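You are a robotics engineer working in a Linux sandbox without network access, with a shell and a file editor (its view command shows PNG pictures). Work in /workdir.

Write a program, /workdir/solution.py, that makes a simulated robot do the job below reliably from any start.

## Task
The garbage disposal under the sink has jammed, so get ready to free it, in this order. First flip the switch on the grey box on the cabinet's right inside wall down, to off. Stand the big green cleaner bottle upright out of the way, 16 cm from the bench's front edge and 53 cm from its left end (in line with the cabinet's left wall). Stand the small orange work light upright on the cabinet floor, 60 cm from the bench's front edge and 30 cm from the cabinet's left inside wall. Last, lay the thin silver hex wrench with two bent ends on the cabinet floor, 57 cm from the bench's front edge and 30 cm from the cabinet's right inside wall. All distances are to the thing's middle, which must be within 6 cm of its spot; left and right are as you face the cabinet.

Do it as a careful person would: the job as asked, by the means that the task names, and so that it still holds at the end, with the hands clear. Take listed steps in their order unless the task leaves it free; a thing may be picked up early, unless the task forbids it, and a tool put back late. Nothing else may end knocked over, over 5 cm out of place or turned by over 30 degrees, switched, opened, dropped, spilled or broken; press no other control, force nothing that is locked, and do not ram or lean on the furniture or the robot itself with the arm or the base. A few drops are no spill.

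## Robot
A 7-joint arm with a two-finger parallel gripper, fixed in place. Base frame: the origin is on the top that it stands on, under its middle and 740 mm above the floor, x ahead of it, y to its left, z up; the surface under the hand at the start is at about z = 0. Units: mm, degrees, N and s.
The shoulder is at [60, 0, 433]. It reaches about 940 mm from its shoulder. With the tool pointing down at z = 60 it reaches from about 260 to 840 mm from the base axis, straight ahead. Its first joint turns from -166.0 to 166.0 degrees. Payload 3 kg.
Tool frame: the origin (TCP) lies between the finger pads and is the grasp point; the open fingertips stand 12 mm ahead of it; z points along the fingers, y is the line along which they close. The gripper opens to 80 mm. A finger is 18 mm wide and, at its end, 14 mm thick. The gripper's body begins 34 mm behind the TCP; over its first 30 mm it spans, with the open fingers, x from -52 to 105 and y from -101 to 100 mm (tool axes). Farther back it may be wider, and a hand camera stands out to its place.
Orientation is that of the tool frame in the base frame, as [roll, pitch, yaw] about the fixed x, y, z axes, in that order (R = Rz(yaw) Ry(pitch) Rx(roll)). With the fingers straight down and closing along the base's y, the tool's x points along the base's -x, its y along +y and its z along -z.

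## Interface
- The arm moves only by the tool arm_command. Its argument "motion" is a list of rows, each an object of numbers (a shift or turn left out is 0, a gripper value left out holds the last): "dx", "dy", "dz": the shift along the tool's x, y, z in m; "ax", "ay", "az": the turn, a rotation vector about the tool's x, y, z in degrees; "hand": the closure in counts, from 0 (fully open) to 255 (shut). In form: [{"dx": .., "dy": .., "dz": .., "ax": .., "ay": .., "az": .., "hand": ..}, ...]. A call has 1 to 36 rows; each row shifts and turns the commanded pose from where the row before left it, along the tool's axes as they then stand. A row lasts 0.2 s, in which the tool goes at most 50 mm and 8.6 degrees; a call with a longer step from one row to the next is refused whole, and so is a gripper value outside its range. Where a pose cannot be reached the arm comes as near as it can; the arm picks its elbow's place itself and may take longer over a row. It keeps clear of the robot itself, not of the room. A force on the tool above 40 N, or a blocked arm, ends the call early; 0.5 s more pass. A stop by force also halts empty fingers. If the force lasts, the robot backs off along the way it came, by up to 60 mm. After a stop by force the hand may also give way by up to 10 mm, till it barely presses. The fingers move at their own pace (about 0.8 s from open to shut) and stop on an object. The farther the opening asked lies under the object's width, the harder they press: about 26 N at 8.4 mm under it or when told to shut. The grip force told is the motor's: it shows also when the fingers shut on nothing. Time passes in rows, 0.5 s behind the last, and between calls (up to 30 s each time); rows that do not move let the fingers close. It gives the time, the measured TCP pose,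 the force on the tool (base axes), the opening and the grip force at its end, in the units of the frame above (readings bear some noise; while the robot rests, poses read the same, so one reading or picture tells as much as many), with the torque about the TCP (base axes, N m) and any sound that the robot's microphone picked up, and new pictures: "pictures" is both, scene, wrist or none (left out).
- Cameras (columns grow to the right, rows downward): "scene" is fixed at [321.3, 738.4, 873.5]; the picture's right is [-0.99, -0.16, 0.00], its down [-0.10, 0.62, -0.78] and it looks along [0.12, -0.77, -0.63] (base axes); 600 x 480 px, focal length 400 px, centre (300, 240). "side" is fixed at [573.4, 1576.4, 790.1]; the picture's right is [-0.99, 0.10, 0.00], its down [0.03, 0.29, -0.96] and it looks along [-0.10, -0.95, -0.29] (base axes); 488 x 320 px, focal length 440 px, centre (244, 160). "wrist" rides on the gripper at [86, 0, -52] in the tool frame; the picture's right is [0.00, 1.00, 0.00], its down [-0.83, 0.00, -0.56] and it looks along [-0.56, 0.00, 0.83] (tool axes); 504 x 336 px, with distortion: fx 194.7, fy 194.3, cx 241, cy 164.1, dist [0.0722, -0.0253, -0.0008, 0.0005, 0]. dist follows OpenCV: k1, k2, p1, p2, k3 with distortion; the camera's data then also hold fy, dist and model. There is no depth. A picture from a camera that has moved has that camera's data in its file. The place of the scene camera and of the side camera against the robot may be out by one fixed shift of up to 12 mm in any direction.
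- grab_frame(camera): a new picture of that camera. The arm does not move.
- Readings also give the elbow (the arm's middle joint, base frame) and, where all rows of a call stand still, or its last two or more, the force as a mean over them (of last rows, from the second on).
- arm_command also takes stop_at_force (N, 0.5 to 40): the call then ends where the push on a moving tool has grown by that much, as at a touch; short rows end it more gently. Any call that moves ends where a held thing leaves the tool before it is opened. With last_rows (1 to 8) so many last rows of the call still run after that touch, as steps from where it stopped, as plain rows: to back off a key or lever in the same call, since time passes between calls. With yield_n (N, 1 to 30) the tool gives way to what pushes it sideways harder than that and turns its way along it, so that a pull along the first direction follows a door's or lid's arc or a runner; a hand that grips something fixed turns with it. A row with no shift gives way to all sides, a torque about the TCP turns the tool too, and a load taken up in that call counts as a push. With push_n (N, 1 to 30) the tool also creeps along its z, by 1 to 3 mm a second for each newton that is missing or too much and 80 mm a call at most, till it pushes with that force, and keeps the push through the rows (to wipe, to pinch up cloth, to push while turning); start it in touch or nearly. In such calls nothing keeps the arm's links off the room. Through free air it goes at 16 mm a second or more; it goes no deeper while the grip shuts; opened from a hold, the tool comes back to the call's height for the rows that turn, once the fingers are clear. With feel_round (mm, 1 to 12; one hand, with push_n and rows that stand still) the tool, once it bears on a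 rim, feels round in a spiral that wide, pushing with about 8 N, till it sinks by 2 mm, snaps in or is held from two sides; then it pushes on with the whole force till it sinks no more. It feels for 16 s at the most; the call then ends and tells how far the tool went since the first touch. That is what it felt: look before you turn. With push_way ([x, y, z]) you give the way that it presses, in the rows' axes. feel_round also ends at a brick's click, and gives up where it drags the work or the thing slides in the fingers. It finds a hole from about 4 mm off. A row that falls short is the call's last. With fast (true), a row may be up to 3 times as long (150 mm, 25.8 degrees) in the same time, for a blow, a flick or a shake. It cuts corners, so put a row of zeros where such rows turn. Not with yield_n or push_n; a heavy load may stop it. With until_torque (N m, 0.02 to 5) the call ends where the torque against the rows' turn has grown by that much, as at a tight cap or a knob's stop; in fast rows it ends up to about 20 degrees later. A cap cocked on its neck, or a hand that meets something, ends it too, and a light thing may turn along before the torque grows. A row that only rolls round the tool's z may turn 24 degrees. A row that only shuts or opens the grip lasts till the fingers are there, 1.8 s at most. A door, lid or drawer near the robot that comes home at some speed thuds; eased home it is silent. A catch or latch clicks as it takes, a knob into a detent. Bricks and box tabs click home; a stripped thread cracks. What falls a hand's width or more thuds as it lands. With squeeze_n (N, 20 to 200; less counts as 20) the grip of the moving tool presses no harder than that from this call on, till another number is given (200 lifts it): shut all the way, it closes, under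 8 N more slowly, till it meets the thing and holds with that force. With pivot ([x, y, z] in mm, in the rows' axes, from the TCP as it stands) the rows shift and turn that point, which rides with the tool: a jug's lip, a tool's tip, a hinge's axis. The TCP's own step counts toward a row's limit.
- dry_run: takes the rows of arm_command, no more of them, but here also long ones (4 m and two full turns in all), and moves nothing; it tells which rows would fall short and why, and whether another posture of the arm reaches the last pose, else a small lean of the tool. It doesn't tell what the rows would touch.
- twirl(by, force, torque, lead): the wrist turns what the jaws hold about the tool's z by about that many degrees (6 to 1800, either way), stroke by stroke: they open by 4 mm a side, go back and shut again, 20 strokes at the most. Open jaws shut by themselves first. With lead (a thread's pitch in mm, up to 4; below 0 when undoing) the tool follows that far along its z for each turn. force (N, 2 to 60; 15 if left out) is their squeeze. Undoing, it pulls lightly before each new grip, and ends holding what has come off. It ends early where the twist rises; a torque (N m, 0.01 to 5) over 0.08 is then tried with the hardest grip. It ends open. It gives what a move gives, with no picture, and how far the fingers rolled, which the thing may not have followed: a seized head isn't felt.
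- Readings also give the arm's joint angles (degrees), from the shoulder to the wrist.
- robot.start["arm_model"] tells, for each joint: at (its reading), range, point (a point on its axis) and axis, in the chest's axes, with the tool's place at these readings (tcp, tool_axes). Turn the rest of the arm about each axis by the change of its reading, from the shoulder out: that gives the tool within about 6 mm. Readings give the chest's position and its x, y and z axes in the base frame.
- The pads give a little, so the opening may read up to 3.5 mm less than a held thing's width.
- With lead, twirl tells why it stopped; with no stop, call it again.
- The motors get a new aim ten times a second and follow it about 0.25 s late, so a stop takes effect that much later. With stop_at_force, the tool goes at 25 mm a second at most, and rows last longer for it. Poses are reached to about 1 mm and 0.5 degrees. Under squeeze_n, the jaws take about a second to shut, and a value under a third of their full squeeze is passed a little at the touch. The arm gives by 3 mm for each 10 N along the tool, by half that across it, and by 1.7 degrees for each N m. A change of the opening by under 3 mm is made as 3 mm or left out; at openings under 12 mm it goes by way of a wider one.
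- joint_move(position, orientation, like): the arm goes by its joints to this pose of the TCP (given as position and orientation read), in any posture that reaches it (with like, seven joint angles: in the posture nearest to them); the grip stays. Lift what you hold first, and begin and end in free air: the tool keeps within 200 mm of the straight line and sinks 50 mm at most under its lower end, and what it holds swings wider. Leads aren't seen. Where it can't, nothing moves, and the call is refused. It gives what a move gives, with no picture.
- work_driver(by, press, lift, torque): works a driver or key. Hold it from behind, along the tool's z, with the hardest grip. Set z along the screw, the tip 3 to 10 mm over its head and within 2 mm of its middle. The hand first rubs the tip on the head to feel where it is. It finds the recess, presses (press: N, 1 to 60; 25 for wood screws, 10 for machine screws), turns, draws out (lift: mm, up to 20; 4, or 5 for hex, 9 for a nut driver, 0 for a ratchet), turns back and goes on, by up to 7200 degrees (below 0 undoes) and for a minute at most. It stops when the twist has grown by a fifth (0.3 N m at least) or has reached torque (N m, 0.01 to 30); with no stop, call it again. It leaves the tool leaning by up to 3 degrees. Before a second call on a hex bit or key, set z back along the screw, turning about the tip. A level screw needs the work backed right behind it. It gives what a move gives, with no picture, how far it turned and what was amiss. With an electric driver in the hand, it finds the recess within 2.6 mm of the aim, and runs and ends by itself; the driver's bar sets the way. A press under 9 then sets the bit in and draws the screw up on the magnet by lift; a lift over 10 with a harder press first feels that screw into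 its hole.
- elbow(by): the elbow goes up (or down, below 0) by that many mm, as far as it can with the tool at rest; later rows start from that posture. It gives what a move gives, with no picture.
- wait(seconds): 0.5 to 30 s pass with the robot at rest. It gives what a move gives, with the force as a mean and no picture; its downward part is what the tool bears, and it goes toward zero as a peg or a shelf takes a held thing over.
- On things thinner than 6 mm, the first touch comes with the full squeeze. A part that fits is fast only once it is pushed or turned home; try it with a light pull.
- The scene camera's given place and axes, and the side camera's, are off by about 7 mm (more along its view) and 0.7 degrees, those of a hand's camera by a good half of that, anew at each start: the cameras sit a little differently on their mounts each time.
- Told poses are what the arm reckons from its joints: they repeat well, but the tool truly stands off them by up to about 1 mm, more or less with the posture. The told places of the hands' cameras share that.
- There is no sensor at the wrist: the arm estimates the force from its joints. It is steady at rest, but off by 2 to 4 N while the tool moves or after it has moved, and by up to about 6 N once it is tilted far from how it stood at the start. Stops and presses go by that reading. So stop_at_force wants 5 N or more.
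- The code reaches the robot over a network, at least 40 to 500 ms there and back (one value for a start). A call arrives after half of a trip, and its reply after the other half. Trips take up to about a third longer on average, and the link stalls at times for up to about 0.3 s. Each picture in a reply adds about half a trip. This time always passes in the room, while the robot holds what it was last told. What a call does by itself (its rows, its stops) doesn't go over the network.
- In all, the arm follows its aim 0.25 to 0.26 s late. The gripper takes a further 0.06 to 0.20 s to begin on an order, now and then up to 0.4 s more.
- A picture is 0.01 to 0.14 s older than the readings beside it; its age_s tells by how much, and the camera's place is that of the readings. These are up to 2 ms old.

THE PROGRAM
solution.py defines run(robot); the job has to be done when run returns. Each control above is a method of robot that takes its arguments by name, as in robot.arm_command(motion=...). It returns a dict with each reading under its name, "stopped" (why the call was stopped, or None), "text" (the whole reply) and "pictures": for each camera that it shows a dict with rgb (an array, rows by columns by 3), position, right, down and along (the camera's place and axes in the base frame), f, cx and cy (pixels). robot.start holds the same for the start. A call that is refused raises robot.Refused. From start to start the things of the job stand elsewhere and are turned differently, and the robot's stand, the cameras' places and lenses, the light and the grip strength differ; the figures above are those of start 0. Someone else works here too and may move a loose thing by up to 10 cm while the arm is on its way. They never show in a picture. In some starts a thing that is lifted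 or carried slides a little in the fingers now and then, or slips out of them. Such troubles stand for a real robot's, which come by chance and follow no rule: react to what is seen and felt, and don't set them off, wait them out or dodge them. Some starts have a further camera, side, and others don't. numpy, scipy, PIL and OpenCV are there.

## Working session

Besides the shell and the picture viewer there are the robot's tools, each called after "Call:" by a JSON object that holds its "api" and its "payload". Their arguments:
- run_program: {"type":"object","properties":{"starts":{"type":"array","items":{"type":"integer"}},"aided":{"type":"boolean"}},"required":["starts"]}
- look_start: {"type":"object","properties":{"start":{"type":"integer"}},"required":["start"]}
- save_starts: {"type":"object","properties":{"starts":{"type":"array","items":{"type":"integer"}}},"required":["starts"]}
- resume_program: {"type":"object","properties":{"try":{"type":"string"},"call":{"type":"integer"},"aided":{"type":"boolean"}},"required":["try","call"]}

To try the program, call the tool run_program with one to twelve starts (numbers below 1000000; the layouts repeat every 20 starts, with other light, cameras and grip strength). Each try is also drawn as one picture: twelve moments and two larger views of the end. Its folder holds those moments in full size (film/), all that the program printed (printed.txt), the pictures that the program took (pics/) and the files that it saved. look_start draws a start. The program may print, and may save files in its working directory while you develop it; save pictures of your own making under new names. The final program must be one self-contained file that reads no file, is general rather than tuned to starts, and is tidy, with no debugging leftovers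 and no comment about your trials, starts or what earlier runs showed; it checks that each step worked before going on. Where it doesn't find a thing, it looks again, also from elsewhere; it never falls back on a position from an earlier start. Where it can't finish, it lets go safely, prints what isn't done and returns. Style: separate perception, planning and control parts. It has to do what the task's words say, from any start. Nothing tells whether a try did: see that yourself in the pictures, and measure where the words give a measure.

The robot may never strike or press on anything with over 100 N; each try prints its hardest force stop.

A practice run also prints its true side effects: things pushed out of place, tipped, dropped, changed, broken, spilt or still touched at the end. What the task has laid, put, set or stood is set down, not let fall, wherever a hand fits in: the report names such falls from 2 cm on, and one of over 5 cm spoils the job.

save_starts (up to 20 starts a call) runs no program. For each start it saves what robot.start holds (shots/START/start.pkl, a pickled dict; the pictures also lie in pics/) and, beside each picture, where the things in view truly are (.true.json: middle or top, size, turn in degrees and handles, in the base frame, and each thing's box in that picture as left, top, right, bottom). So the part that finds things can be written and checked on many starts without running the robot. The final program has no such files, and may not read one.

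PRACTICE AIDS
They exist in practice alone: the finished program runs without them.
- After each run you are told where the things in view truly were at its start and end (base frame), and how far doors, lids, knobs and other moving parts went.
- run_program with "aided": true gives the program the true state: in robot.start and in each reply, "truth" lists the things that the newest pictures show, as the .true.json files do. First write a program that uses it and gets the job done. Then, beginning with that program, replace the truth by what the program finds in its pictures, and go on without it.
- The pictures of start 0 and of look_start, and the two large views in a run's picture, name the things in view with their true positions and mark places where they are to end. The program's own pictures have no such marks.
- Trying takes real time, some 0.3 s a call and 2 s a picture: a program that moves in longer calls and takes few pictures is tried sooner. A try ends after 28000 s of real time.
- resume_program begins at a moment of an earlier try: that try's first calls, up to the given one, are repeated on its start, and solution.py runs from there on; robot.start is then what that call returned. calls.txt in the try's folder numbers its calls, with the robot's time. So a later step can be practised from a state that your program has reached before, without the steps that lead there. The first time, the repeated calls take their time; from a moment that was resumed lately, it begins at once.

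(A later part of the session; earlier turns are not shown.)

```bash
cd /workdir; ls; wc -l src/*; cat src/10_model.py src/20_percept.py
```

```text
dev
pics
runs
shots
solution.py
src
start0
viz
  226 src/10_model.py
  145 src/20_percept.py
  153 src/22_cabinet.py
  250 src/24_things.py
  137 src/30_kin.py
  186 src/40_plan.py
   54 src/45_routes.py
   91 src/50_ctrl.py
 1242 total
import itertools
from collections import namedtuple
from functools import cached_property

import cv2
import numpy as np
from scipy import ndimage
from scipy.optimize import minimize
from scipy.sparse import coo_matrix
from scipy.sparse.csgraph import dijkstra
from scipy.spatial.transform import Rotation

# =============================================================================
# Model: sizes of the furniture, the things and the robot (mm, degrees)
# =============================================================================
# Cabinet frame: origin on the bench's front edge, in line with the cabinet's
# middle; u runs into the cabinet, v to the left, z up from the bench top.

BENCH_HALF_WIDTH = 970
BENCH_DEPTH = 1100
WALL_V = 440                    # inside walls
STILE_V = 419                   # inner edges of the face frame
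FRAME_U = (520, 539)            # front and back of the face frame
OPENING_TOP = 575
COUNTER_TOP = 763


def mirrored(low, high):
    """A box on the left and its twin on the right."""
    return [(low, high), ((low[0], -high[1], low[2]), (high[0], -low[1], high[2]))]


CARCASS = np.array(
    mirrored((520, WALL_V, 0), (BENCH_DEPTH, 458, 725))                      # side walls
    + mirrored((FRAME_U[0], STILE_V, 0), (FRAME_U[1], 458, 725))             # stiles
    + mirrored((478, 451, 15), (500, 905, 590))                              # open doors
    + [((501, -451, 592), (520, 451, 712)),                                  # false drawer
       ((520, -458, OPENING_TOP), (539, 458, 725)),                          # top rail
       ((493, -480, 725), (615, 480, COUNTER_TOP)),                          # counter front
       ((605, -420, 562), (1010, 355, 580)),                                 # sink bottom
       ((605, -420, 562), (620, 355, COUNTER_TOP)),                          # sink front
       ((615, -45, 562), (1000, -22, COUNTER_TOP)),                          # sink divider
       ((615, 345, 562), (1000, 480, COUNTER_TOP)),                          # left of the sink
       ((615, -480, 562), (1000, -408, COUNTER_TOP)),                        # right of the sink
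       ((1000, -480, 0), (BENCH_DEPTH, 480, COUNTER_TOP))], float)           # back
COUNTER_FRONT = ((493, -480, 725), (590, 480, COUNTER_TOP))
SCREENS = np.array(                                                          # what hides the bench
    mirrored((524, WALL_V, 0), (BENCH_DEPTH, 455, 725))
    + mirrored((524, STILE_V, 0), (FRAME_U[1], 455, 725))
    + mirrored((480, 456, 15), (497, 905, 590))
    + [((501, -460, 600), (BENCH_DEPTH, 460, COUNTER_TOP))], float)
# Edges of the left half: two ends and the direction of the warmer, or the brighter, side.
WARM_EDGES = [((1, 0, 0), (1, 967, 0), (1, 0, 0)),                           # front of the bench
              ((1, 967, 0), (450, 967, 0), (0, -1, 0)),                      # end of the bench
              ((545, WALL_V, 0), (800, WALL_V, 0), (0, -1, 0)),              # foot of the wall
              ((522, STILE_V, 0), (522, 455, 0), (-1, 0, 0)),                # foot of the stile
              ((474, 620, 15), (459, 905, 15), (-1, 0, -1))]                 # foot of the door
BRIGHT_EDGES = [((539.5, 418.5, 10), (539.5, 418.5, 570), (-1, 1, 0)),       # stile
                ((522, 417, 10), (522, 417, 570), (0, 1, 0)),
                ((524, 455, 10), (524, 455, 570), (0, -1, 0)),
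                ((497, 456, 15), (497, 456, 590), (-1, 0, 0)),               # door
                ((501, 0, 600), (501, 430, 600), (0, 0, 1))]                 # false drawer
SWITCH_BOX = np.array([(599, -WALL_V, 243), (645, -354, 357)], float)
SWITCH_V = -389.0               # of the lever, which sticks out towards the front
LEVER_LENGTH, LEVER_THROW = 25.0, 25.0
LABEL = np.array([-3, 0, 43.0])  # middle of the white label, from the lever's pivot
DISPOSAL = (800, 165, 88, 226, 565)                   # cylinders: u, v, radius, bottom, top
KEEP_OUT = np.array([((850, -WALL_V, 0), (1000, WALL_V, 562)),               # plumbing and stores
                     ((740, -WALL_V, 0), (850, 70, 562)),
                     ((880, -300, COUNTER_TOP), (BENCH_DEPTH, 200, 1100)),   # taps
                     ((230, 630, 0), (480, BENCH_HALF_WIDTH, 285)),          # the bench's wings
                     ((230, -BENCH_HALF_WIDTH, 0), (480, -330, 110))], float)
CLUTTER_HEIGHT = 33             # hand tools and sponges lying about

BOTTLE_PROFILE = np.array([(0, 36), (20, 43), (60, 49), (110, 52), (160, 51), (200, 47),
                           (220, 43), (240, 35), (252, 26), (258, 19)], float)   # height, radius
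CAP = (21.5, 260.0, 280.0)                            # radius, bottom, top
LIGHT_FOOT = ((-30, -25, 0), (30, 25, 10))
LIGHT_BODY = ((-23, -15, 10), (23, 15, 79))
LIGHT_BUTTON = (7.5, 80.0, 85.0)
WRENCH_OUTLINE = np.array([(-55, -27), (-55, -6), (-49, 0), (49, 0), (55, 6), (55, 27)], float)
WRENCH_THICKNESS = 6.0

# spot: where it is to go; body: upright cylinders (radius, bottom, top) round its middle;
# grip_height: of the TCP; opening: of the jaws on the way in; widths: that a good grip reads.
Thing = namedtuple("Thing", "name spot body grip_height opening widths")
Place = namedtuple("Place", "u v yaw")

BOTTLE = Thing("cleaner bottle", (160.0, BENCH_HALF_WIDTH - 530.0),
               ((47, 0, 45), (52, 45, 235), (24, 235, 280)), 270.0, 72.0, (33, 47))
LIGHT = Thing("work light", (600.0, WALL_V - 300.0),
              ((39, 0, 10), (28, 10, 87)), 64.0, 80.0, (25, 50))
WRENCH = Thing("hex wrench", (570.0, -WALL_V + 300.0),
               ((62, 0, WRENCH_THICKNESS),), 13.5, 36.0, (2, 9))

# The arm: modified Denavit-Hartenberg rows (a, d, alpha) and how its readings map onto them.
ARM_DH = [(0, 333, 0), (0, 0, -90), (0, 316, 90), (82.5, 0, 90), (-82.5, 384, -90), (0, 0, 90),
          (88, 0, 90)]
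ARM_FOOT = (60.0, 0.0, 100.0)
JOINT_SIGN = np.array([1, 1, 1, -1, 1, -1, 1.0])
JOINT_OFFSET = np.array([0, 0, 0, 0, 0, 180, 45.0])
JOINT_LOW = np.array([-158, -80, -158, 14, -158, -28, -203.0])      # kept inside the hard limits
JOINT_HIGH = np.array([158, 80, 158, 170, 158, 173, 113.0])
TOOL_LENGTH = 207.0
FINGERTIP = 12.0
STAND_PLATE = np.array([(-192, -128, 70), (153, 216, 100)], float)  # base frame
STAND_POLE = (-155, 163, 30, 100, 1400)
ARM_COLUMN = (60, 0, 72, 100, 440)
HAND_CAMERA = np.array([86.0, 0.0, -52.0])                          # tool frame
HAND_CAMERA_TILT = -34.2                                            # about the tool's y
PAD_EDGES = np.array([((7.0, 1.0, 11.1), (7.0, 8.0, 11.1)),         # y counts from the pad's face
                      ((8.8, 9.25, 8.5), (8.8, 9.25, -5.5)),
                      ((8.0, 8.05, -6.0), (-8.0, 8.05, -6.0)),
                      ((-8.8, 7.5, -5.8), (-8.8, 1.0, -5.8))])

# Spheres (x, y, z, radius) that cover the links, by link; the hand's are in the tool frame.
HAND, FINGERS = 7, 8
LINK_SPHERES = {
    0: [(0, -75, 0, 60)],
    1: [(0, 0, 75, 60), (0, -120, 0, 60), (0, -170, 0, 60)],
    2: [(0, 0, -60, 57), (0, 0, -105, 60), (80, 60, 0, 57), (80, 20, 0, 57), (40, 30, -30, 57)],
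    3: [(0, 0, 20, 57), (0, 0, 60, 57), (-80, 95, 0, 60), (-80, 60, 0, 57), (-40, 30, 30, 57)],
    4: [(0, 0, -220, 60), (0, 40, -180, 50), (0, 70, -140, 40), (0, 82, -100, 38),
        (0, 88, -55, 40), (0, 50, 0, 55), (0, 80, 0, 52)],
    5: [(0, 0, 0, 55), (45, 5, 0, 52), (88, 38, 0, 52), (88, -10, 0, 50)],
    6: [(0, 0, 70, 48), (35, 35, 82, 32), (52, 52, 85, 24)],
    HAND: [(0, y, z, 21) for y in (-80, -48, -16, 16, 48, 80) for z in (-55, -80)]
          + [(x, y, -44, 10) for x in (-10, 10) for y in (-91, 91)]
          + [(-38, 60, -62, 14), (-38, 45, -92, 14)]                # cable
          + [(87, 0, -55, 21), (58, 0, -78, 13)],                   # camera and bracket
}
FINGER_SPHERES = [(7, 4, 9), (9, -10, 11), (13, -24, 13)]           # beyond the pad, z, radius


# =============================================================================
# Geometry
# =============================================================================

def make_pose(position, rotation=np.eye(3)):
    pose = np.eye(4)
    pose[:3, :3] = rotation
    pose[:3, 3] = position
    return pose


def turn_z(degrees):
    c, s = np.cos(np.radians(degrees)), np.sin(np.radians(degrees))
    return np.array([[c, -s, 0], [s, c, 0], [0, 0, 1.0]])


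def planar_pose(x, y, yaw):
    return make_pose((x, y, 0), turn_z(yaw))


def transform(pose, points):
    return np.asarray(points, float) @ pose[:3, :3].T + pose[:3, 3]


def tool_rotation(heading, dip=90.0, roll=0.0):
    """Fingers point along `heading`, `dip` below level; at roll 0 they close level, camera below."""
    h, d = np.radians(heading), np.radians(dip)
    z = np.array([np.cos(h) * np.cos(d), np.sin(h) * np.cos(d), -np.sin(d)])
    y = np.array([-np.sin(h), np.cos(h), 0.0])
    return np.stack([np.cross(y, z), y, z], axis=1) @ turn_z(roll)


def shifted(pose, offset):
    return make_pose(pose[:3, 3] + offset, pose[:3, :3])


def backed_off(pose, distance):
    return shifted(pose, -distance * pose[:3, 2])


def heading_of(vector):
    return np.degrees(np.arctan2(vector[1], vector[0]))


def wrapped(angle, period=360.0):
    return (angle + period / 2) % period - period / 2


def pose_gap(a, b):
    """Distance and angle between two poses."""
    cosine = (np.trace(a[:3, :3].T @ b[:3, :3]) - 1) / 2
    return np.linalg.norm(b[:3, 3] - a[:3, 3]), np.degrees(np.arccos(np.clip(cosine, -1, 1)))


def poses_along(waypoints, step=20.0, turn=5.0):
    """Evenly spaced poses on the straight lines through the waypoints, without the first."""
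    poses = []
    for a, b in zip(waypoints[:-1], waypoints[1:]):
        distance, angle = pose_gap(a, b)
        count = int(max(1, np.ceil(distance / step), np.ceil(angle / turn)))
        twist = Rotation.from_matrix(a[:3, :3].T @ b[:3, :3]).as_rotvec()
        parts = np.arange(1, count + 1) / count
        turns = Rotation.from_rotvec(parts[:, None] * twist).as_matrix()
        poses += [make_pose(a[:3, 3] + t * (b[:3, 3] - a[:3, 3]), a[:3, :3] @ r)
                  for t, r in zip(parts, turns)]
    return poses


def box_distance(points, boxes):
    """Signed distance from each point to the nearest of some axis-aligned boxes."""
    best = np.full(points.shape[:-1], np.inf, points.dtype)
    x, y, z = np.ascontiguousarray(np.moveaxis(points, -1, 0))
    for low, high in np.asarray(boxes, points.dtype):
        dx = np.maximum(low[0] - x, x - high[0])
        dy = np.maximum(low[1] - y, y - high[1])
        dz = np.maximum(low[2] - z, z - high[2])
        outside = np.sqrt(np.maximum(dx, 0) ** 2 + np.maximum(dy, 0) ** 2 + np.maximum(dz, 0) ** 2)
        np.minimum(best, outside + np.minimum(np.maximum(np.maximum(dx, dy), dz), 0), out=best)
    return best


def cylinder_distance(points, cylinders):
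    """Signed distance from each point to the nearest of some upright cylinders."""
    best = np.full(points.shape[:-1], np.inf, points.dtype)
    for x, y, radius, bottom, top in cylinders:
        dr = np.hypot(points[..., 0] - x, points[..., 1] - y) - radius
        dz = np.maximum(bottom - points[..., 2], points[..., 2] - top)
        outside = np.hypot(np.maximum(dr, 0), np.maximum(dz, 0))
        best = np.minimum(best, outside + np.minimum(np.maximum(dr, dz), 0))
    return best


# =============================================================================
# Perception
# =============================================================================

class View:
    """A picture and the camera that took it."""

    def __init__(self, picture, mount_error=np.eye(4)):
        self.rgb = np.asarray(picture["rgb"], np.float32)
        self.size = np.array(self.rgb.shape[1::-1])
        self.focal = np.array([picture["f"], picture.get("fy", picture["f"])])
        self.centre = np.array([picture["cx"], picture["cy"]])
        self.lens = np.array(picture.get("dist", np.zeros(5)), float)
        axes = np.column_stack([picture[axis] for axis in ("right", "down", "along")])
        self.told = make_pose(picture["position"], Rotation.from_matrix(axes).as_matrix())
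        self.pose = self.told @ mount_error
        self._slopes = {}

    def pixels(self, points):
        """Where points of the camera's frame lie in the picture; NaN if far outside it."""
        depth = np.where(points[..., 2] > 5, points[..., 2], np.nan)
        x, y = points[..., 0] / depth, points[..., 1] / depth
        k1, k2, p1, p2, k3 = self.lens
        r2 = np.where(x * x + y * y < 2.6, x * x + y * y, np.nan)
        radial = 1 + r2 * (k1 + r2 * (k2 + r2 * k3))
        bent = np.stack([x * radial + 2 * p1 * x * y + p2 * (r2 + 2 * x * x),
                         y * radial + 2 * p2 * x * y + p1 * (r2 + 2 * y * y)], axis=-1)
        return bent * self.focal + self.centre

    def project(self, points, frame):
        """Pixels of points that are given in `frame` (a pose in the base frame)."""
        return self.pixels(transform(np.linalg.inv(self.pose) @ frame, points))

    def rays(self, pixels, frame):
        """The camera's place and the directions of these pixels, in `frame`."""
        matrix = np.array([[self.focal[0], 0, self.centre[0]], [0, self.focal[1], self.centre[1]],
                           [0, 0, 1]])
        flat = cv2.undistortPoints(np.reshape(pixels, (-1, 1, 2)).astype(float), matrix, self.lens)
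        camera = np.linalg.inv(frame) @ self.pose
        return camera[:3, 3], np.column_stack([flat[:, 0], np.ones(len(flat))]) @ camera[:3, :3].T

    def shows(self, pixels, margin=2):
        return ((pixels >= margin) & (pixels <= self.size - 1 - margin)).all(axis=-1)

    @cached_property
    def light(self):
        """Logarithm of the brightness."""
        return np.log(self.rgb.mean(axis=2) + 12)

    @cached_property
    def tints(self):
        """Logarithms of the three colours, smoothed, so that differences ignore shade."""
        return np.log(cv2.GaussianBlur(self.rgb, (0, 0), 0.7) + 8).transpose(2, 0, 1)

    @cached_property
    def warmth(self):
        return self.tints[0] - self.tints[2]

    @cached_property
    def roughness(self):
        """Strength of fine speckle; single edges don't count."""
        detail = np.abs(self.light - cv2.GaussianBlur(self.light, (0, 0), 2.5))
        return cv2.medianBlur(np.uint8(np.minimum(detail, 0.25) * 1000), 11) / 1000

    def slopes(self, layer, blur):
        """Gradient of one of the layers above, as a picture with two channels."""
        if (layer, blur) not in self._slopes:
            smooth = cv2.GaussianBlur(getattr(self, layer), (0, 0), blur)
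            self._slopes[layer, blur] = blur * np.dstack(np.gradient(smooth)[::-1])
        return self._slopes[layer, blur]


def sample(image, pixels):
    """Values of a picture at pixels given as (rows, columns, 2); zero outside it."""
    pixels = np.nan_to_num(pixels, nan=-9.0).astype(np.float32)
    return cv2.remap(image, pixels[..., 0], pixels[..., 1], cv2.INTER_LINEAR)


def poses_from(shifts, turns):
    """A batch of poses from shifts and rotation vectors."""
    poses = np.tile(np.eye(4), (len(shifts), 1, 1))
    poses[:, :3, :3] = Rotation.from_rotvec(turns, degrees=True).as_matrix()
    poses[:, :3, 3] = shifts
    return poses


def planar_poses(rows):
    """A batch of poses from rows of x, y, yaw."""
    return poses_from(rows * (1, 1, 0), rows * (0, 0, 1))


def split_edges(edges, length):
    """Cuts line segments, given as (count, 2, 3), into pieces of at most this length."""
    pieces = []
    for a, b in np.asarray(edges, float):
        points = np.linspace(a, b, int(np.linalg.norm(b - a) / length) + 2)
        pieces += zip(points[:-1], points[1:])
    return np.reshape(pieces, (-1, 2, 3))


def edge_steps(view, layer, blur, poses, edges):
    """By how much the layer rises across each edge, to its right, for a batch of object poses.

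    The poses are in the camera's frame. Edges outside the picture give zero.
    """
    points = edges.reshape(-1, 3) @ poses[:, :3, :3].transpose(0, 2, 1) + poses[:, None, :3, 3]
    ends = np.nan_to_num(view.pixels(points), nan=-9.0).astype(np.float32)
    start, along = ends[:, ::2], ends[:, 1::2] - ends[:, ::2]
    slope = sum(sample(view.slopes(layer, blur), start + np.float32(t) * along)
                for t in (0.1, 0.3, 0.5, 0.7, 0.9)) / 5
    across = slope[..., 1] * along[..., 0] - slope[..., 0] * along[..., 1]
    inside = view.shows(start, 0) & view.shows(start + along, 0)
    return 3 * inside * across / (np.linalg.norm(along, axis=-1) + 0.1)


def saturated(steps, typical):
    return steps / np.hypot(steps, typical)


def search(score, start, spread, blurs, count=500, first=None):
    """Maximises score(candidates, blur) by ever finer random trials round the best so far."""
    random = np.random.default_rng(1)
    spread = np.asarray(spread, float)
    trials = start + spread * random.uniform(-1, 1, (first or 3 * count, len(spread)))
    for round_number, blur in enumerate(blurs):
        values = score(trials, blur)
        order = np.argsort(-values)
        elite = trials[order[:count // 20]]
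        best = elite[0], values[order[0]]
        parents, a, b = elite[random.integers(len(elite), size=(3, count))]
        trials = (parents + (a - b) * random.uniform(0, 0.7, (count, 1))
                  + 0.15 * 0.7 ** round_number * spread * random.normal(size=parents.shape))
        trials[:len(elite)] = elite
    return best


COARSE_TO_FINE = (2.5, 2.5, 1.5, 1.5, 1.5) + (0.8,) * 7


def pad_edges(opening):
    """Outline of the two dark finger pads in the tool frame, the pad to the left of each edge."""
    edges = split_edges(PAD_EDGES, 7.0) + (0, opening / 2, 0)
    return np.concatenate([edges, edges[:, ::-1] * (1, -1, 1)])
```

```bash
cd /workdir; cat src/22_cabinet.py src/24_things.py
```

```text
def hand_camera_error(pictures, opening):
    """How the hand camera is shifted from its told place, judged by the fingers in its pictures."""
    views, edges = [View(picture) for picture in pictures], pad_edges(opening)
    camera = make_pose(HAND_CAMERA, Rotation.from_euler("zy", (90, HAND_CAMERA_TILT), True).as_matrix())
    tool = np.linalg.inv(camera)

    def score(shifts, blur):
        poses = tool @ poses_from(shifts, 0 * shifts)
        return sum(saturated(-edge_steps(view, "light", blur, poses, edges), 0.3).mean(axis=1)
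                   for view in views)

    shift, _ = search(score, np.zeros(3), (13, 13, 16), COARSE_TO_FINE, first=4000)
    return tool @ make_pose(-shift) @ camera


# A view, the robot's state when it was taken, and by how many degrees the camera's aim may be off.
Sight = namedtuple("Sight", "view joints opening wobble")


def behind_boxes(origins, offsets, boxes):
    """Which sight lines meet one of the boxes on their way. The first axis holds the coordinates."""
    inverse = 1 / np.where(offsets == 0, np.float32(1e-6), offsets)
    blocked = np.zeros(offsets.shape[1:], bool)
    for box in np.asarray(boxes, offsets.dtype):
        enter, leave = 0.0, 0.99
        for origin, slope, low, high in zip(origins, inverse, *box):
            a, b = (low - origin) * slope, (high - origin) * slope
            enter, leave = np.maximum(enter, np.minimum(a, b)), np.minimum(leave, np.maximum(a, b))
        blocked |= enter < leave
    return blocked


def behind_robot(origin, offsets, joints, opening):
    """Which sight lines (base frame) pass through or near the robot and its stand."""
    centres, radii, _ = robot_spheres(joints, opening)
    posts = [(x, y, z, radius + 10) for x, y, radius, bottom, top in (STAND_POLE, ARM_COLUMN)
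             for z in np.arange(bottom, top, radius)]
    spheres = np.vstack([np.column_stack([centres[0], 1.1 * radii]), posts])
    spheres = spheres[np.linalg.norm(spheres[:, :3] - origin, axis=1) > spheres[:, 3] + 30]
    towards = spheres[:, :3] - origin
    share = np.clip(offsets @ towards.T / (offsets ** 2).sum(axis=1, keepdims=True), 0, 1)
    miss = np.linalg.norm(share[..., None] * offsets[:, None] - towards, axis=2)
    return (miss < spheres[:, 3]).any(axis=1) | behind_boxes(origin, offsets.T, [STAND_PLATE])


class BenchEvidence:
    """Sight lines of one view, with how much each looks like the beige bench or speckled counter."""

    def __init__(self, view, joints, opening, count=4000):
        pixels = np.random.default_rng(2).uniform(3, view.size - 4, (count, 2))
        origin, rays = view.rays(pixels, np.eye(4))
        offsets = rays * (origin[2] / np.maximum(-rays[:, 2:], 0.02))
        column, row = np.round(pixels).astype(int).T
        red, green, blue = view.tints[:, row, column]
        plain = (red - green > -0.12) & (red - green < 0.35) & (blue - green < 0.15) & (green > 3.9)
        kept = plain & ~behind_robot(origin, offsets, joints, opening)
        self.origin, self.offsets = np.float32(origin), np.float32(offsets[kept])
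        self.warm = np.clip((red - blue)[kept], *np.percentile(red - blue, [20, 85]))
        self.rough = np.clip(view.roughness[row, column][kept], 0.02, 0.07)

    def agreement(self, cabinets):
        """How well each pose of a batch explains the picture."""
        inverse = np.float32(np.linalg.inv(cabinets))
        origins = (inverse[:, :3, :3] @ self.origin + inverse[:, :3, 3]).T[..., None]
        offsets = np.ascontiguousarray((inverse[:, :3, :3] @ self.offsets.T).transpose(1, 0, 2))
        u, v, z = origins + offsets
        bench = ((u > 0) & (u < FRAME_U[0] + 300) & (np.abs(v) < BENCH_HALF_WIDTH) & (z < 1)
                 & ~behind_boxes(origins, offsets, SCREENS))
        counter = behind_boxes(origins, offsets, [COUNTER_FRONT])
        return (bench @ (self.warm - self.warm.mean()) / 0.2
                + counter @ (self.rough - self.rough.mean()) / 0.05) / 4000


def find_cabinet_roughly(views, joints, opening):
    """Pose of the cabinet in the base frame, from where the bench and the counter show."""
    evidence = [BenchEvidence(view, joints, opening) for view in views]

    def score(stands, _):
        return sum(part.agreement(np.linalg.inv(planar_poses(stands))) for part in evidence)

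    stand, value = search(score, np.array([150.0, 0, 0]), (200, 450, 90), range(12), count=200, first=1500)
    return np.linalg.inv(planar_pose(*stand)), value


def edges_in_view(sight, cabinet, frame, outline):
    """Pieces of the outline that nothing hides, each with its warm or bright side to its right."""
    view = sight.view
    parts = [split_edges([(a, b)], 45.0) for a, b, _ in outline]
    pieces = np.concatenate(parts)
    sides = np.repeat([side for _, _, side in outline], [len(part) for part in parts], axis=0)
    start, end, beside = (view.project(points, frame)
                          for points in (pieces[:, 0], pieces[:, 1], pieces[:, 0] + sides))
    along, across = end - start, beside - start
    wrong_way = along[:, 0] * across[:, 1] < along[:, 1] * across[:, 0]
    pieces[wrong_way] = pieces[wrong_way, ::-1]
    eye, inverse = view.pose[:3, 3], np.linalg.inv(cabinet)
    offsets = transform(frame, pieces.mean(axis=1)) - eye
    hidden = (behind_boxes(transform(inverse, eye), inverse[:3, :3] @ offsets.T, SCREENS)
              | behind_robot(eye, offsets, sight.joints, sight.opening))
    return pieces[~hidden & view.shows(start, -15) & view.shows(end, -15)]


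def both_halves(outline):
    return np.concatenate([outline, np.multiply(outline, (1, -1, 1))])


def plate_outline(eye):
    """The dark plate under the robot as it stands out from this place."""
    (x0, y0, bottom), (x1, y1, top) = STAND_PLATE
    corners = np.array([(x0, y0, 0), (x1, y0, 0), (x1, y1, 0), (x0, y1, 0), (x0, y0, 0)])
    outline = []
    for a, b in zip(corners[:-1], corners[1:]):
        outward = np.cross(b - a, (0, 0, 1)) / np.linalg.norm(b - a)
        height = (0, 0, bottom if (eye - a) @ outward > 0 else top)
        outline.append((a + height, b + height, outward))
    return outline


def refine_cabinet(sights, cabinet, spread, blurs):
    """Lays the furniture's edges on the pictures, allowing each camera to be aimed a little off.

    Gives the cabinet's pose and how well the edges fit, from 0 to 1.
    """
    terms = []
    for index, sight in enumerate(sights):
        for layer, typical, frame, outline in (
                ("warmth", 0.12, cabinet, both_halves(WARM_EDGES)),
                ("light", 0.25, cabinet, both_halves(BRIGHT_EDGES)),
                ("light", 0.25, None, plate_outline(sight.view.pose[:3, 3]))):
            edges = edges_in_view(sight, cabinet, np.eye(4) if frame is None else frame, outline)
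            if len(edges):
                terms.append((index, layer, typical, frame is None, edges))
    middle = make_pose((FRAME_U[0] / 2, 0, 0))
    wobbles = np.repeat([sight.wobble for sight in sights], 3)

    def moved(rows):
        return cabinet @ middle @ planar_poses(rows[:, :3]) @ np.linalg.inv(middle)

    def score(rows, blur):
        turns = (rows[:, 3:] * wobbles).reshape(len(rows), -1, 3)
        cameras = [poses_from(0 * turns[:, index], turns[:, index]) @ np.linalg.inv(sight.view.pose)
                   for index, sight in enumerate(sights)]
        cabinets = moved(rows)
        steps = np.hstack([
            saturated(edge_steps(sights[index].view, layer, blur,
                                 cameras[index] if on_stand else cameras[index] @ cabinets, edges), typical)
            for index, layer, typical, on_stand, edges in terms])
        return (steps.sum(axis=1) - 0.5 * (rows[:, 3:] ** 2) @ (wobbles > 0)) / steps.shape[1]

    spreads = [np.concatenate([share * np.array(spread), 2 + 0 * wobbles]) for share in (1, 0.6, 0.3)]
    best, value = max((search(score, 0 * each, each, blurs, count=600, first=4000) for each in spreads),
                      key=lambda result: result[1])
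    return moved(best[None])[0], value
def ramp(values, low, high):
    return np.clip((values - low) / (high - low), 0, 1)


def through_cylinders(origins, offsets, cylinders):
    """Which sight lines pass through one of some cylinders round the z axis."""
    (x, y, z), (dx, dy, dz) = origins, offsets
    level = dx * dx + dy * dy + np.float32(1e-6)
    nearest = -(x * dx + y * dy) / level
    miss = x * x + y * y - nearest * nearest * level
    height, slope = z + nearest * dz, level / (dz * dz + np.float32(1e-6))
    hit = np.zeros(nearest.shape, bool)
    for radius, bottom, top in np.asarray(cylinders, np.float32):
        hit |= miss + slope * (height - np.clip(height, bottom, top)) ** 2 < radius * radius
    return hit


def seen_from(poses, origin, offsets):
    """Sight lines in each of a batch of frames, with the coordinates on the first axis."""
    inverse = np.float32(np.linalg.inv(poses))
    return ((inverse[:, :3, :3] @ np.float32(origin) + inverse[:, :3, 3]).T[..., None],
            np.ascontiguousarray((inverse[:, :3, :3] @ np.float32(offsets.T)).transpose(1, 0, 2)))


def in_plain_view(sight, cabinet, points):
    """Which points of the cabinet frame neither the furniture nor the robot hides."""
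    eye = sight.view.pose[:3, 3]
    local_eye = transform(np.linalg.inv(cabinet), eye)
    return ~(behind_boxes(local_eye, (points - local_eye).T, SCREENS)
             | behind_robot(eye, transform(cabinet, points) - eye, sight.joints, sight.opening))


class Blob:
    """A patch of one colour that may be a standing thing, and the sight lines round it."""

    def __init__(self, sight, cabinet, pixels, height):
        view = sight.view
        self.origin, ray = view.rays(pixels.mean(axis=0), cabinet)
        self.depth = (self.origin[2] - height) / max(-ray[0, 2], 0.1)
        self.middle = self.origin + self.depth * ray[0]
        self.area = len(pixels) * self.depth ** 2 / view.focal.prod()
        self.sight, self.cabinet, self.extent = sight, cabinet, (pixels.min(axis=0), pixels.max(axis=0))

    def surroundings(self, margin, count=2500):
        """Indices of pixels up to `margin` mm round the patch, and their sight lines."""
        view = self.sight.view
        border = margin * view.focal[0] / self.depth
        low, high = np.maximum(self.extent[0] - border, 3), np.minimum(self.extent[1] + border, view.size - 8)
        step = max(1.0, np.sqrt((high - low).prod() / count))
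        pixels = np.stack(np.meshgrid(*map(np.arange, low, high, (step, step))), axis=-1).reshape(-1, 2)
        pixels = np.round(pixels + np.random.default_rng(3).uniform(0, step - 1, pixels.shape) - step / 2)
        pixels = pixels[view.shows(pixels)].astype(int)
        rays = view.rays(pixels, self.cabinet)[1]
        clear = in_plain_view(self.sight, self.cabinet, self.origin + 0.9 * self.depth * rays)
        return tuple(pixels[clear].T[::-1]), 3 * self.depth * rays[clear]


def blobs(sight, cabinet, mask, height, least_area):
    """The largest patches of a mask that lie over the bench, at this height, and are big enough."""
    count, labels = cv2.connectedComponents(cv2.dilate(np.uint8(mask), np.ones((5, 5), np.uint8)))
    sizes = np.bincount(labels[mask], minlength=count)
    found = [Blob(sight, cabinet, np.argwhere(mask & (labels == label))[:, ::-1], height)
             for label in np.argsort(-sizes)[:5] if sizes[label] > 25]
    return [blob for blob in found if blob.area > least_area and -50 < blob.middle[0] < BENCH_DEPTH
            and abs(blob.middle[1]) < 800]


def find_bottle(sight, cabinet):
    """Place of the upright bottle, from its green body and white cap; None if it doesn't show."""
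    red, green, blue = sight.view.tints
    greenness = ramp(blue - red, 0.08, 0.35) * ramp(green - blue, 0.0, 0.12)
    heights, radii = BOTTLE_PROFILE.T
    slices = np.column_stack([(radii[:-1] + radii[1:]) / 2, heights[:-1], heights[1:]])
    for blob in blobs(sight, cabinet, (greenness > 0.5) & (green - red > 0.75), 150, 3000):
        where, offsets = blob.surroundings(45)
        coloured, light = greenness[where], sight.view.light[where]
        if coloured.sum() < 30:
            continue
        pale = (1 - coloured) * ramp(light, *np.percentile(light[coloured > 0.5], 70) + np.array([0.1, 0.6]))

        def parts(rows):
            lines = seen_from(planar_poses(np.pad(rows, ((0, 0), (0, 1)))), blob.origin, offsets)
            cap = through_cylinders(*lines, [CAP])
            return through_cylinders(*lines, slices) & ~cap, cap

        def score(rows, _):
            body, cap = parts(rows)
            return body @ (coloured - 0.25) + cap @ (pale - 0.5)

        best, _ = search(score, blob.middle[:2], (90, 90), range(12), count=80, first=600)
        (body,), (cap,) = parts(best[None])
        quality = (coloured @ body / coloured.sum(), coloured @ body / (body.sum() + 1), pale @ cap / (cap.sum() + 1))
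        if DEBUG: DEBUG.append(quality)
        if quality[0] > 0.75 and quality[1] > 0.35:
            return Place(*best, 0.0)
    return None


def find_light(sight, cabinet):
    """Place of the upright work light, from its orange body and black foot; None if it doesn't show."""
    red, green, blue = sight.view.tints
    orange = (ramp(green - blue, 0.4, 0.65) * ramp(red - green, 0.15, 0.27)
              * ramp(green - blue - (red - green), 0.0, 0.2))
    for blob in blobs(sight, cabinet, orange > 0.5, 55, 350):
        where, offsets = blob.surroundings(35)
        coloured, shade = orange[where], red[where]
        if coloured.sum() < 20:
            continue
        black = (1 - coloured) * ramp(np.median(shade[coloured > 0.5]) - shade, 0.35, 0.8)

        def parts(rows):
            lines = seen_from(planar_poses(rows), blob.origin, offsets)
            button = through_cylinders(*lines, [LIGHT_BUTTON])
            body = behind_boxes(*lines, [LIGHT_BODY]) & ~button
            return body, (behind_boxes(*lines, [LIGHT_FOOT]) | button) & ~body

        def score(rows, _):
            body, trim = parts(rows)
            return body @ (coloured + 0.3 * black - 0.4) + trim @ (black - 0.5)

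        best, _ = search(score, np.append(blob.middle[:2], 0), (30, 30, 90), range(12), count=120, first=1200)
        (body,), (trim,) = parts(best[None])
        quality = (coloured @ body / coloured.sum(), coloured @ body / (body.sum() + 1), black @ trim / (trim.sum() + 1))
        if DEBUG: DEBUG.append(quality)
        if quality[0] > 0.75 and quality[1] > 0.45 and quality[2] > 0.4:
            return Place(*best)
    return None


def stroke(a, b, count):
    return np.linspace(a, b, count + 2)[1:-1]


def wrench_marks(hand):
    """Points on the wrench, part by part, and points just beside it. `hand` is 1, or -1 if flipped."""
    tip, knee, shaft = WRENCH_OUTLINE[::-1][:3] * (1, hand)
    half = [stroke((0, 0), shaft, 8), stroke(knee, tip, 8)]
    beside = np.concatenate([stroke((0, side), (42, side), 5) for side in (-11, 11)]
                            + [stroke(knee + (side, 4 * hand), tip + (side, 0), 3) for side in (-11, 11)]
                            + [[tip + (0, 12 * hand), shaft + (20, 0), shaft + (6, -13 * hand)]])
    return np.array(half + [-part for part in half]), np.concatenate([beside, -beside])


def top_view(sight, cabinet, corner, far_corner, cell):
    """Two maps of the bench: how much each cell looks like thin grey metal, and like anything but bench."""
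    us, vs = map(np.arange, corner, far_corner, (cell, cell))
    points = np.stack(np.meshgrid(us, vs, [WRENCH_THICKNESS / 2]), axis=-1)[:, :, 0]
    pixels = sight.view.project(points, cabinet)
    coarse = points[::4, ::4]
    clear = in_plain_view(sight, cabinet, coarse.reshape(-1, 3)).reshape(coarse.shape[:2])
    clear = (cv2.resize(np.uint8(clear), points.shape[1::-1]) > 0) & sight.view.shows(pixels)

    def split(layer):
        top = cv2.GaussianBlur(sample(layer, pixels), (0, 0), 0.8)
        ground = (cv2.medianBlur(np.uint8(np.clip(top * 80 + 100, 0, 255)), 15) - np.float32(99.5)) / 80
        return ground, top - ground

    (warmth, warmer), (_, brighter) = split(sight.view.warmth), split(sight.view.light - 4.5)
    usual = np.percentile(warmth[clear], 65) if clear.any() else 0
    bench = clear * ramp(-np.abs(warmth - usual), -0.3, -0.18)
    metal = bench * ramp(np.abs(brighter) / 0.35 - warmer / 0.25, 0, 1) * ramp(warmth + warmer - usual, -0.6, -0.4)
    busy = np.maximum(1 - bench, ramp(np.abs(brighter) / 0.35 + np.abs(warmer) / 0.25, 0, 1))
    return [cv2.GaussianBlur(np.float32(each), (0, 0), 1.0) for each in (metal, busy)]


def find_wrench(sight, cabinet, near=None):
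    """Place of the flat wrench, from its Z shape; None if it doesn't show."""
    corner, far_corner = np.array([(20, -WALL_V), (820, 640)] if near is None else
                                  [np.subtract(near[:2], 200), np.add(near[:2], 200)], float)
    cell, reach = 2.0, 40
    maps = top_view(sight, cabinet, corner, far_corner, cell)

    def response(image, marks, yaw):
        kernel = np.zeros((2 * reach + 1,) * 2, np.float32)
        cells = np.round(marks.reshape(-1, 2) @ turn_z(yaw)[:2, :2].T / cell).astype(int) + reach
        np.add.at(kernel, (cells[:, 1], cells[:, 0]), 1 / len(cells))
        return cv2.filter2D(image, -1, kernel)

    guesses = []
    for hand, yaw in itertools.product((1, -1), range(0, 180, 6)):
        on, beside = (response(image, marks, yaw) for image, marks in zip(maps, wrench_marks(hand)))
        _, value, _, where = cv2.minMaxLoc(on - beside)
        guesses.append((value, hand, (*corner + cell * np.array(where), yaw)))

    def contrast(rows, hand):
        poses = planar_poses(rows)

        def values(image, marks):
            points = marks.reshape(-1, 2) @ poses[:, :2, :2].transpose(0, 2, 1) + poses[:, None, :2, 3]
            return sample(image, (points - corner) / cell).reshape(len(rows), *marks.shape[:-1]).mean(axis=-1)

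        on, beside = map(values, maps, wrench_marks(hand))
        return (on.mean(axis=1) + on.min(axis=1)) / 2 - beside

    fits = [search(lambda rows, _: contrast(rows, hand), np.array(start), (8, 8, 8), range(8), count=100)
            for _, hand, start in sorted(guesses, reverse=True)[:6]]
    best, value = max(fits, key=lambda fit: fit[1])
    if DEBUG: DEBUG.append((float(value),))
    return Place(*best) if value > 0.33 else None


def clearest_mark(sight, layer, cabinet, places, mark, flanks):
    """At which of the places a mark rises most above all its flanks, and by how much."""
    def level(points):
        pixels = sight.view.project(places[:, None] + points, cabinet)
        return np.where(sight.view.shows(pixels), sample(layer, pixels), np.nan).mean(axis=1)

    contrast = np.nan_to_num(level(mark) - np.max([level(flank) for flank in flanks], axis=0), nan=-1)
    contrast[~in_plain_view(sight, cabinet, places)] = -1
    return places[contrast.argmax()], contrast.max()


def switch_places(us, zs):
    return np.stack(np.meshgrid(us, [SWITCH_V], zs), axis=-1).reshape(-1, 3)


def find_switch(sight, cabinet):
    """Pivot of the switch on the right wall, from the white label above it; None if it doesn't show."""
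    places = switch_places(np.arange(FRAME_U[1] + 10, 850, 2.0), np.arange(120, 480, 2.0))
    row = LABEL + stroke((0, -26, 0), (0, 26, 0), 6)
    label = np.concatenate([row + (0, 0, z) for z in (-4, 0, 4)])
    flanks = [row + (0, 0, 13), row - (0, 0, 13), LABEL + [(0, -34, 0)], LABEL + [(0, 34, 0)]]
    pivot, contrast = clearest_mark(sight, sight.view.light, cabinet, places, label, flanks)
    if DEBUG: DEBUG.append((float(contrast),))
    return pivot if contrast > 0.22 else None


def read_switch(sight, cabinet, near):
    """Pivot of the cream lever, seen from its side, and whether it is up; None if it doesn't show."""
    places = switch_places(near[0] + np.arange(-14, 14, 0.5), near[2] + np.arange(-8, 8, 0.5))
    red, green, blue = sight.view.tints
    yellow = (red + green) / 2 - blue
    fits = []
    for tilt in np.radians([LEVER_THROW, -LEVER_THROW]):
        along, across = np.array([(-np.cos(tilt), 0, np.sin(tilt)), (np.sin(tilt), 0, np.cos(tilt))])
        axis = stroke(3 * along, (LEVER_LENGTH + 1) * along, 10)
        lever = np.concatenate([axis + side * across for side in (-2, 0, 2)])
        flanks = [axis + 9 * across, axis - 9 * across,
                  (LEVER_LENGTH + 6) * along + stroke(-5 * across, 5 * across, 4)]
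        fits.append(clearest_mark(sight, yellow, cabinet, places, lever, flanks))
    up = fits[0][1] > fits[1][1]
    pivot, contrast = fits[0 if up else 1]
    if DEBUG: DEBUG.append([float(f[1]) for f in fits])
    return (pivot, up) if contrast > 0.05 else None


def find_thing(thing, sight, cabinet, near=None):
    if thing is WRENCH:
        return find_wrench(sight, cabinet, near)
    return (find_bottle if thing is BOTTLE else find_light)(sight, cabinet)
```

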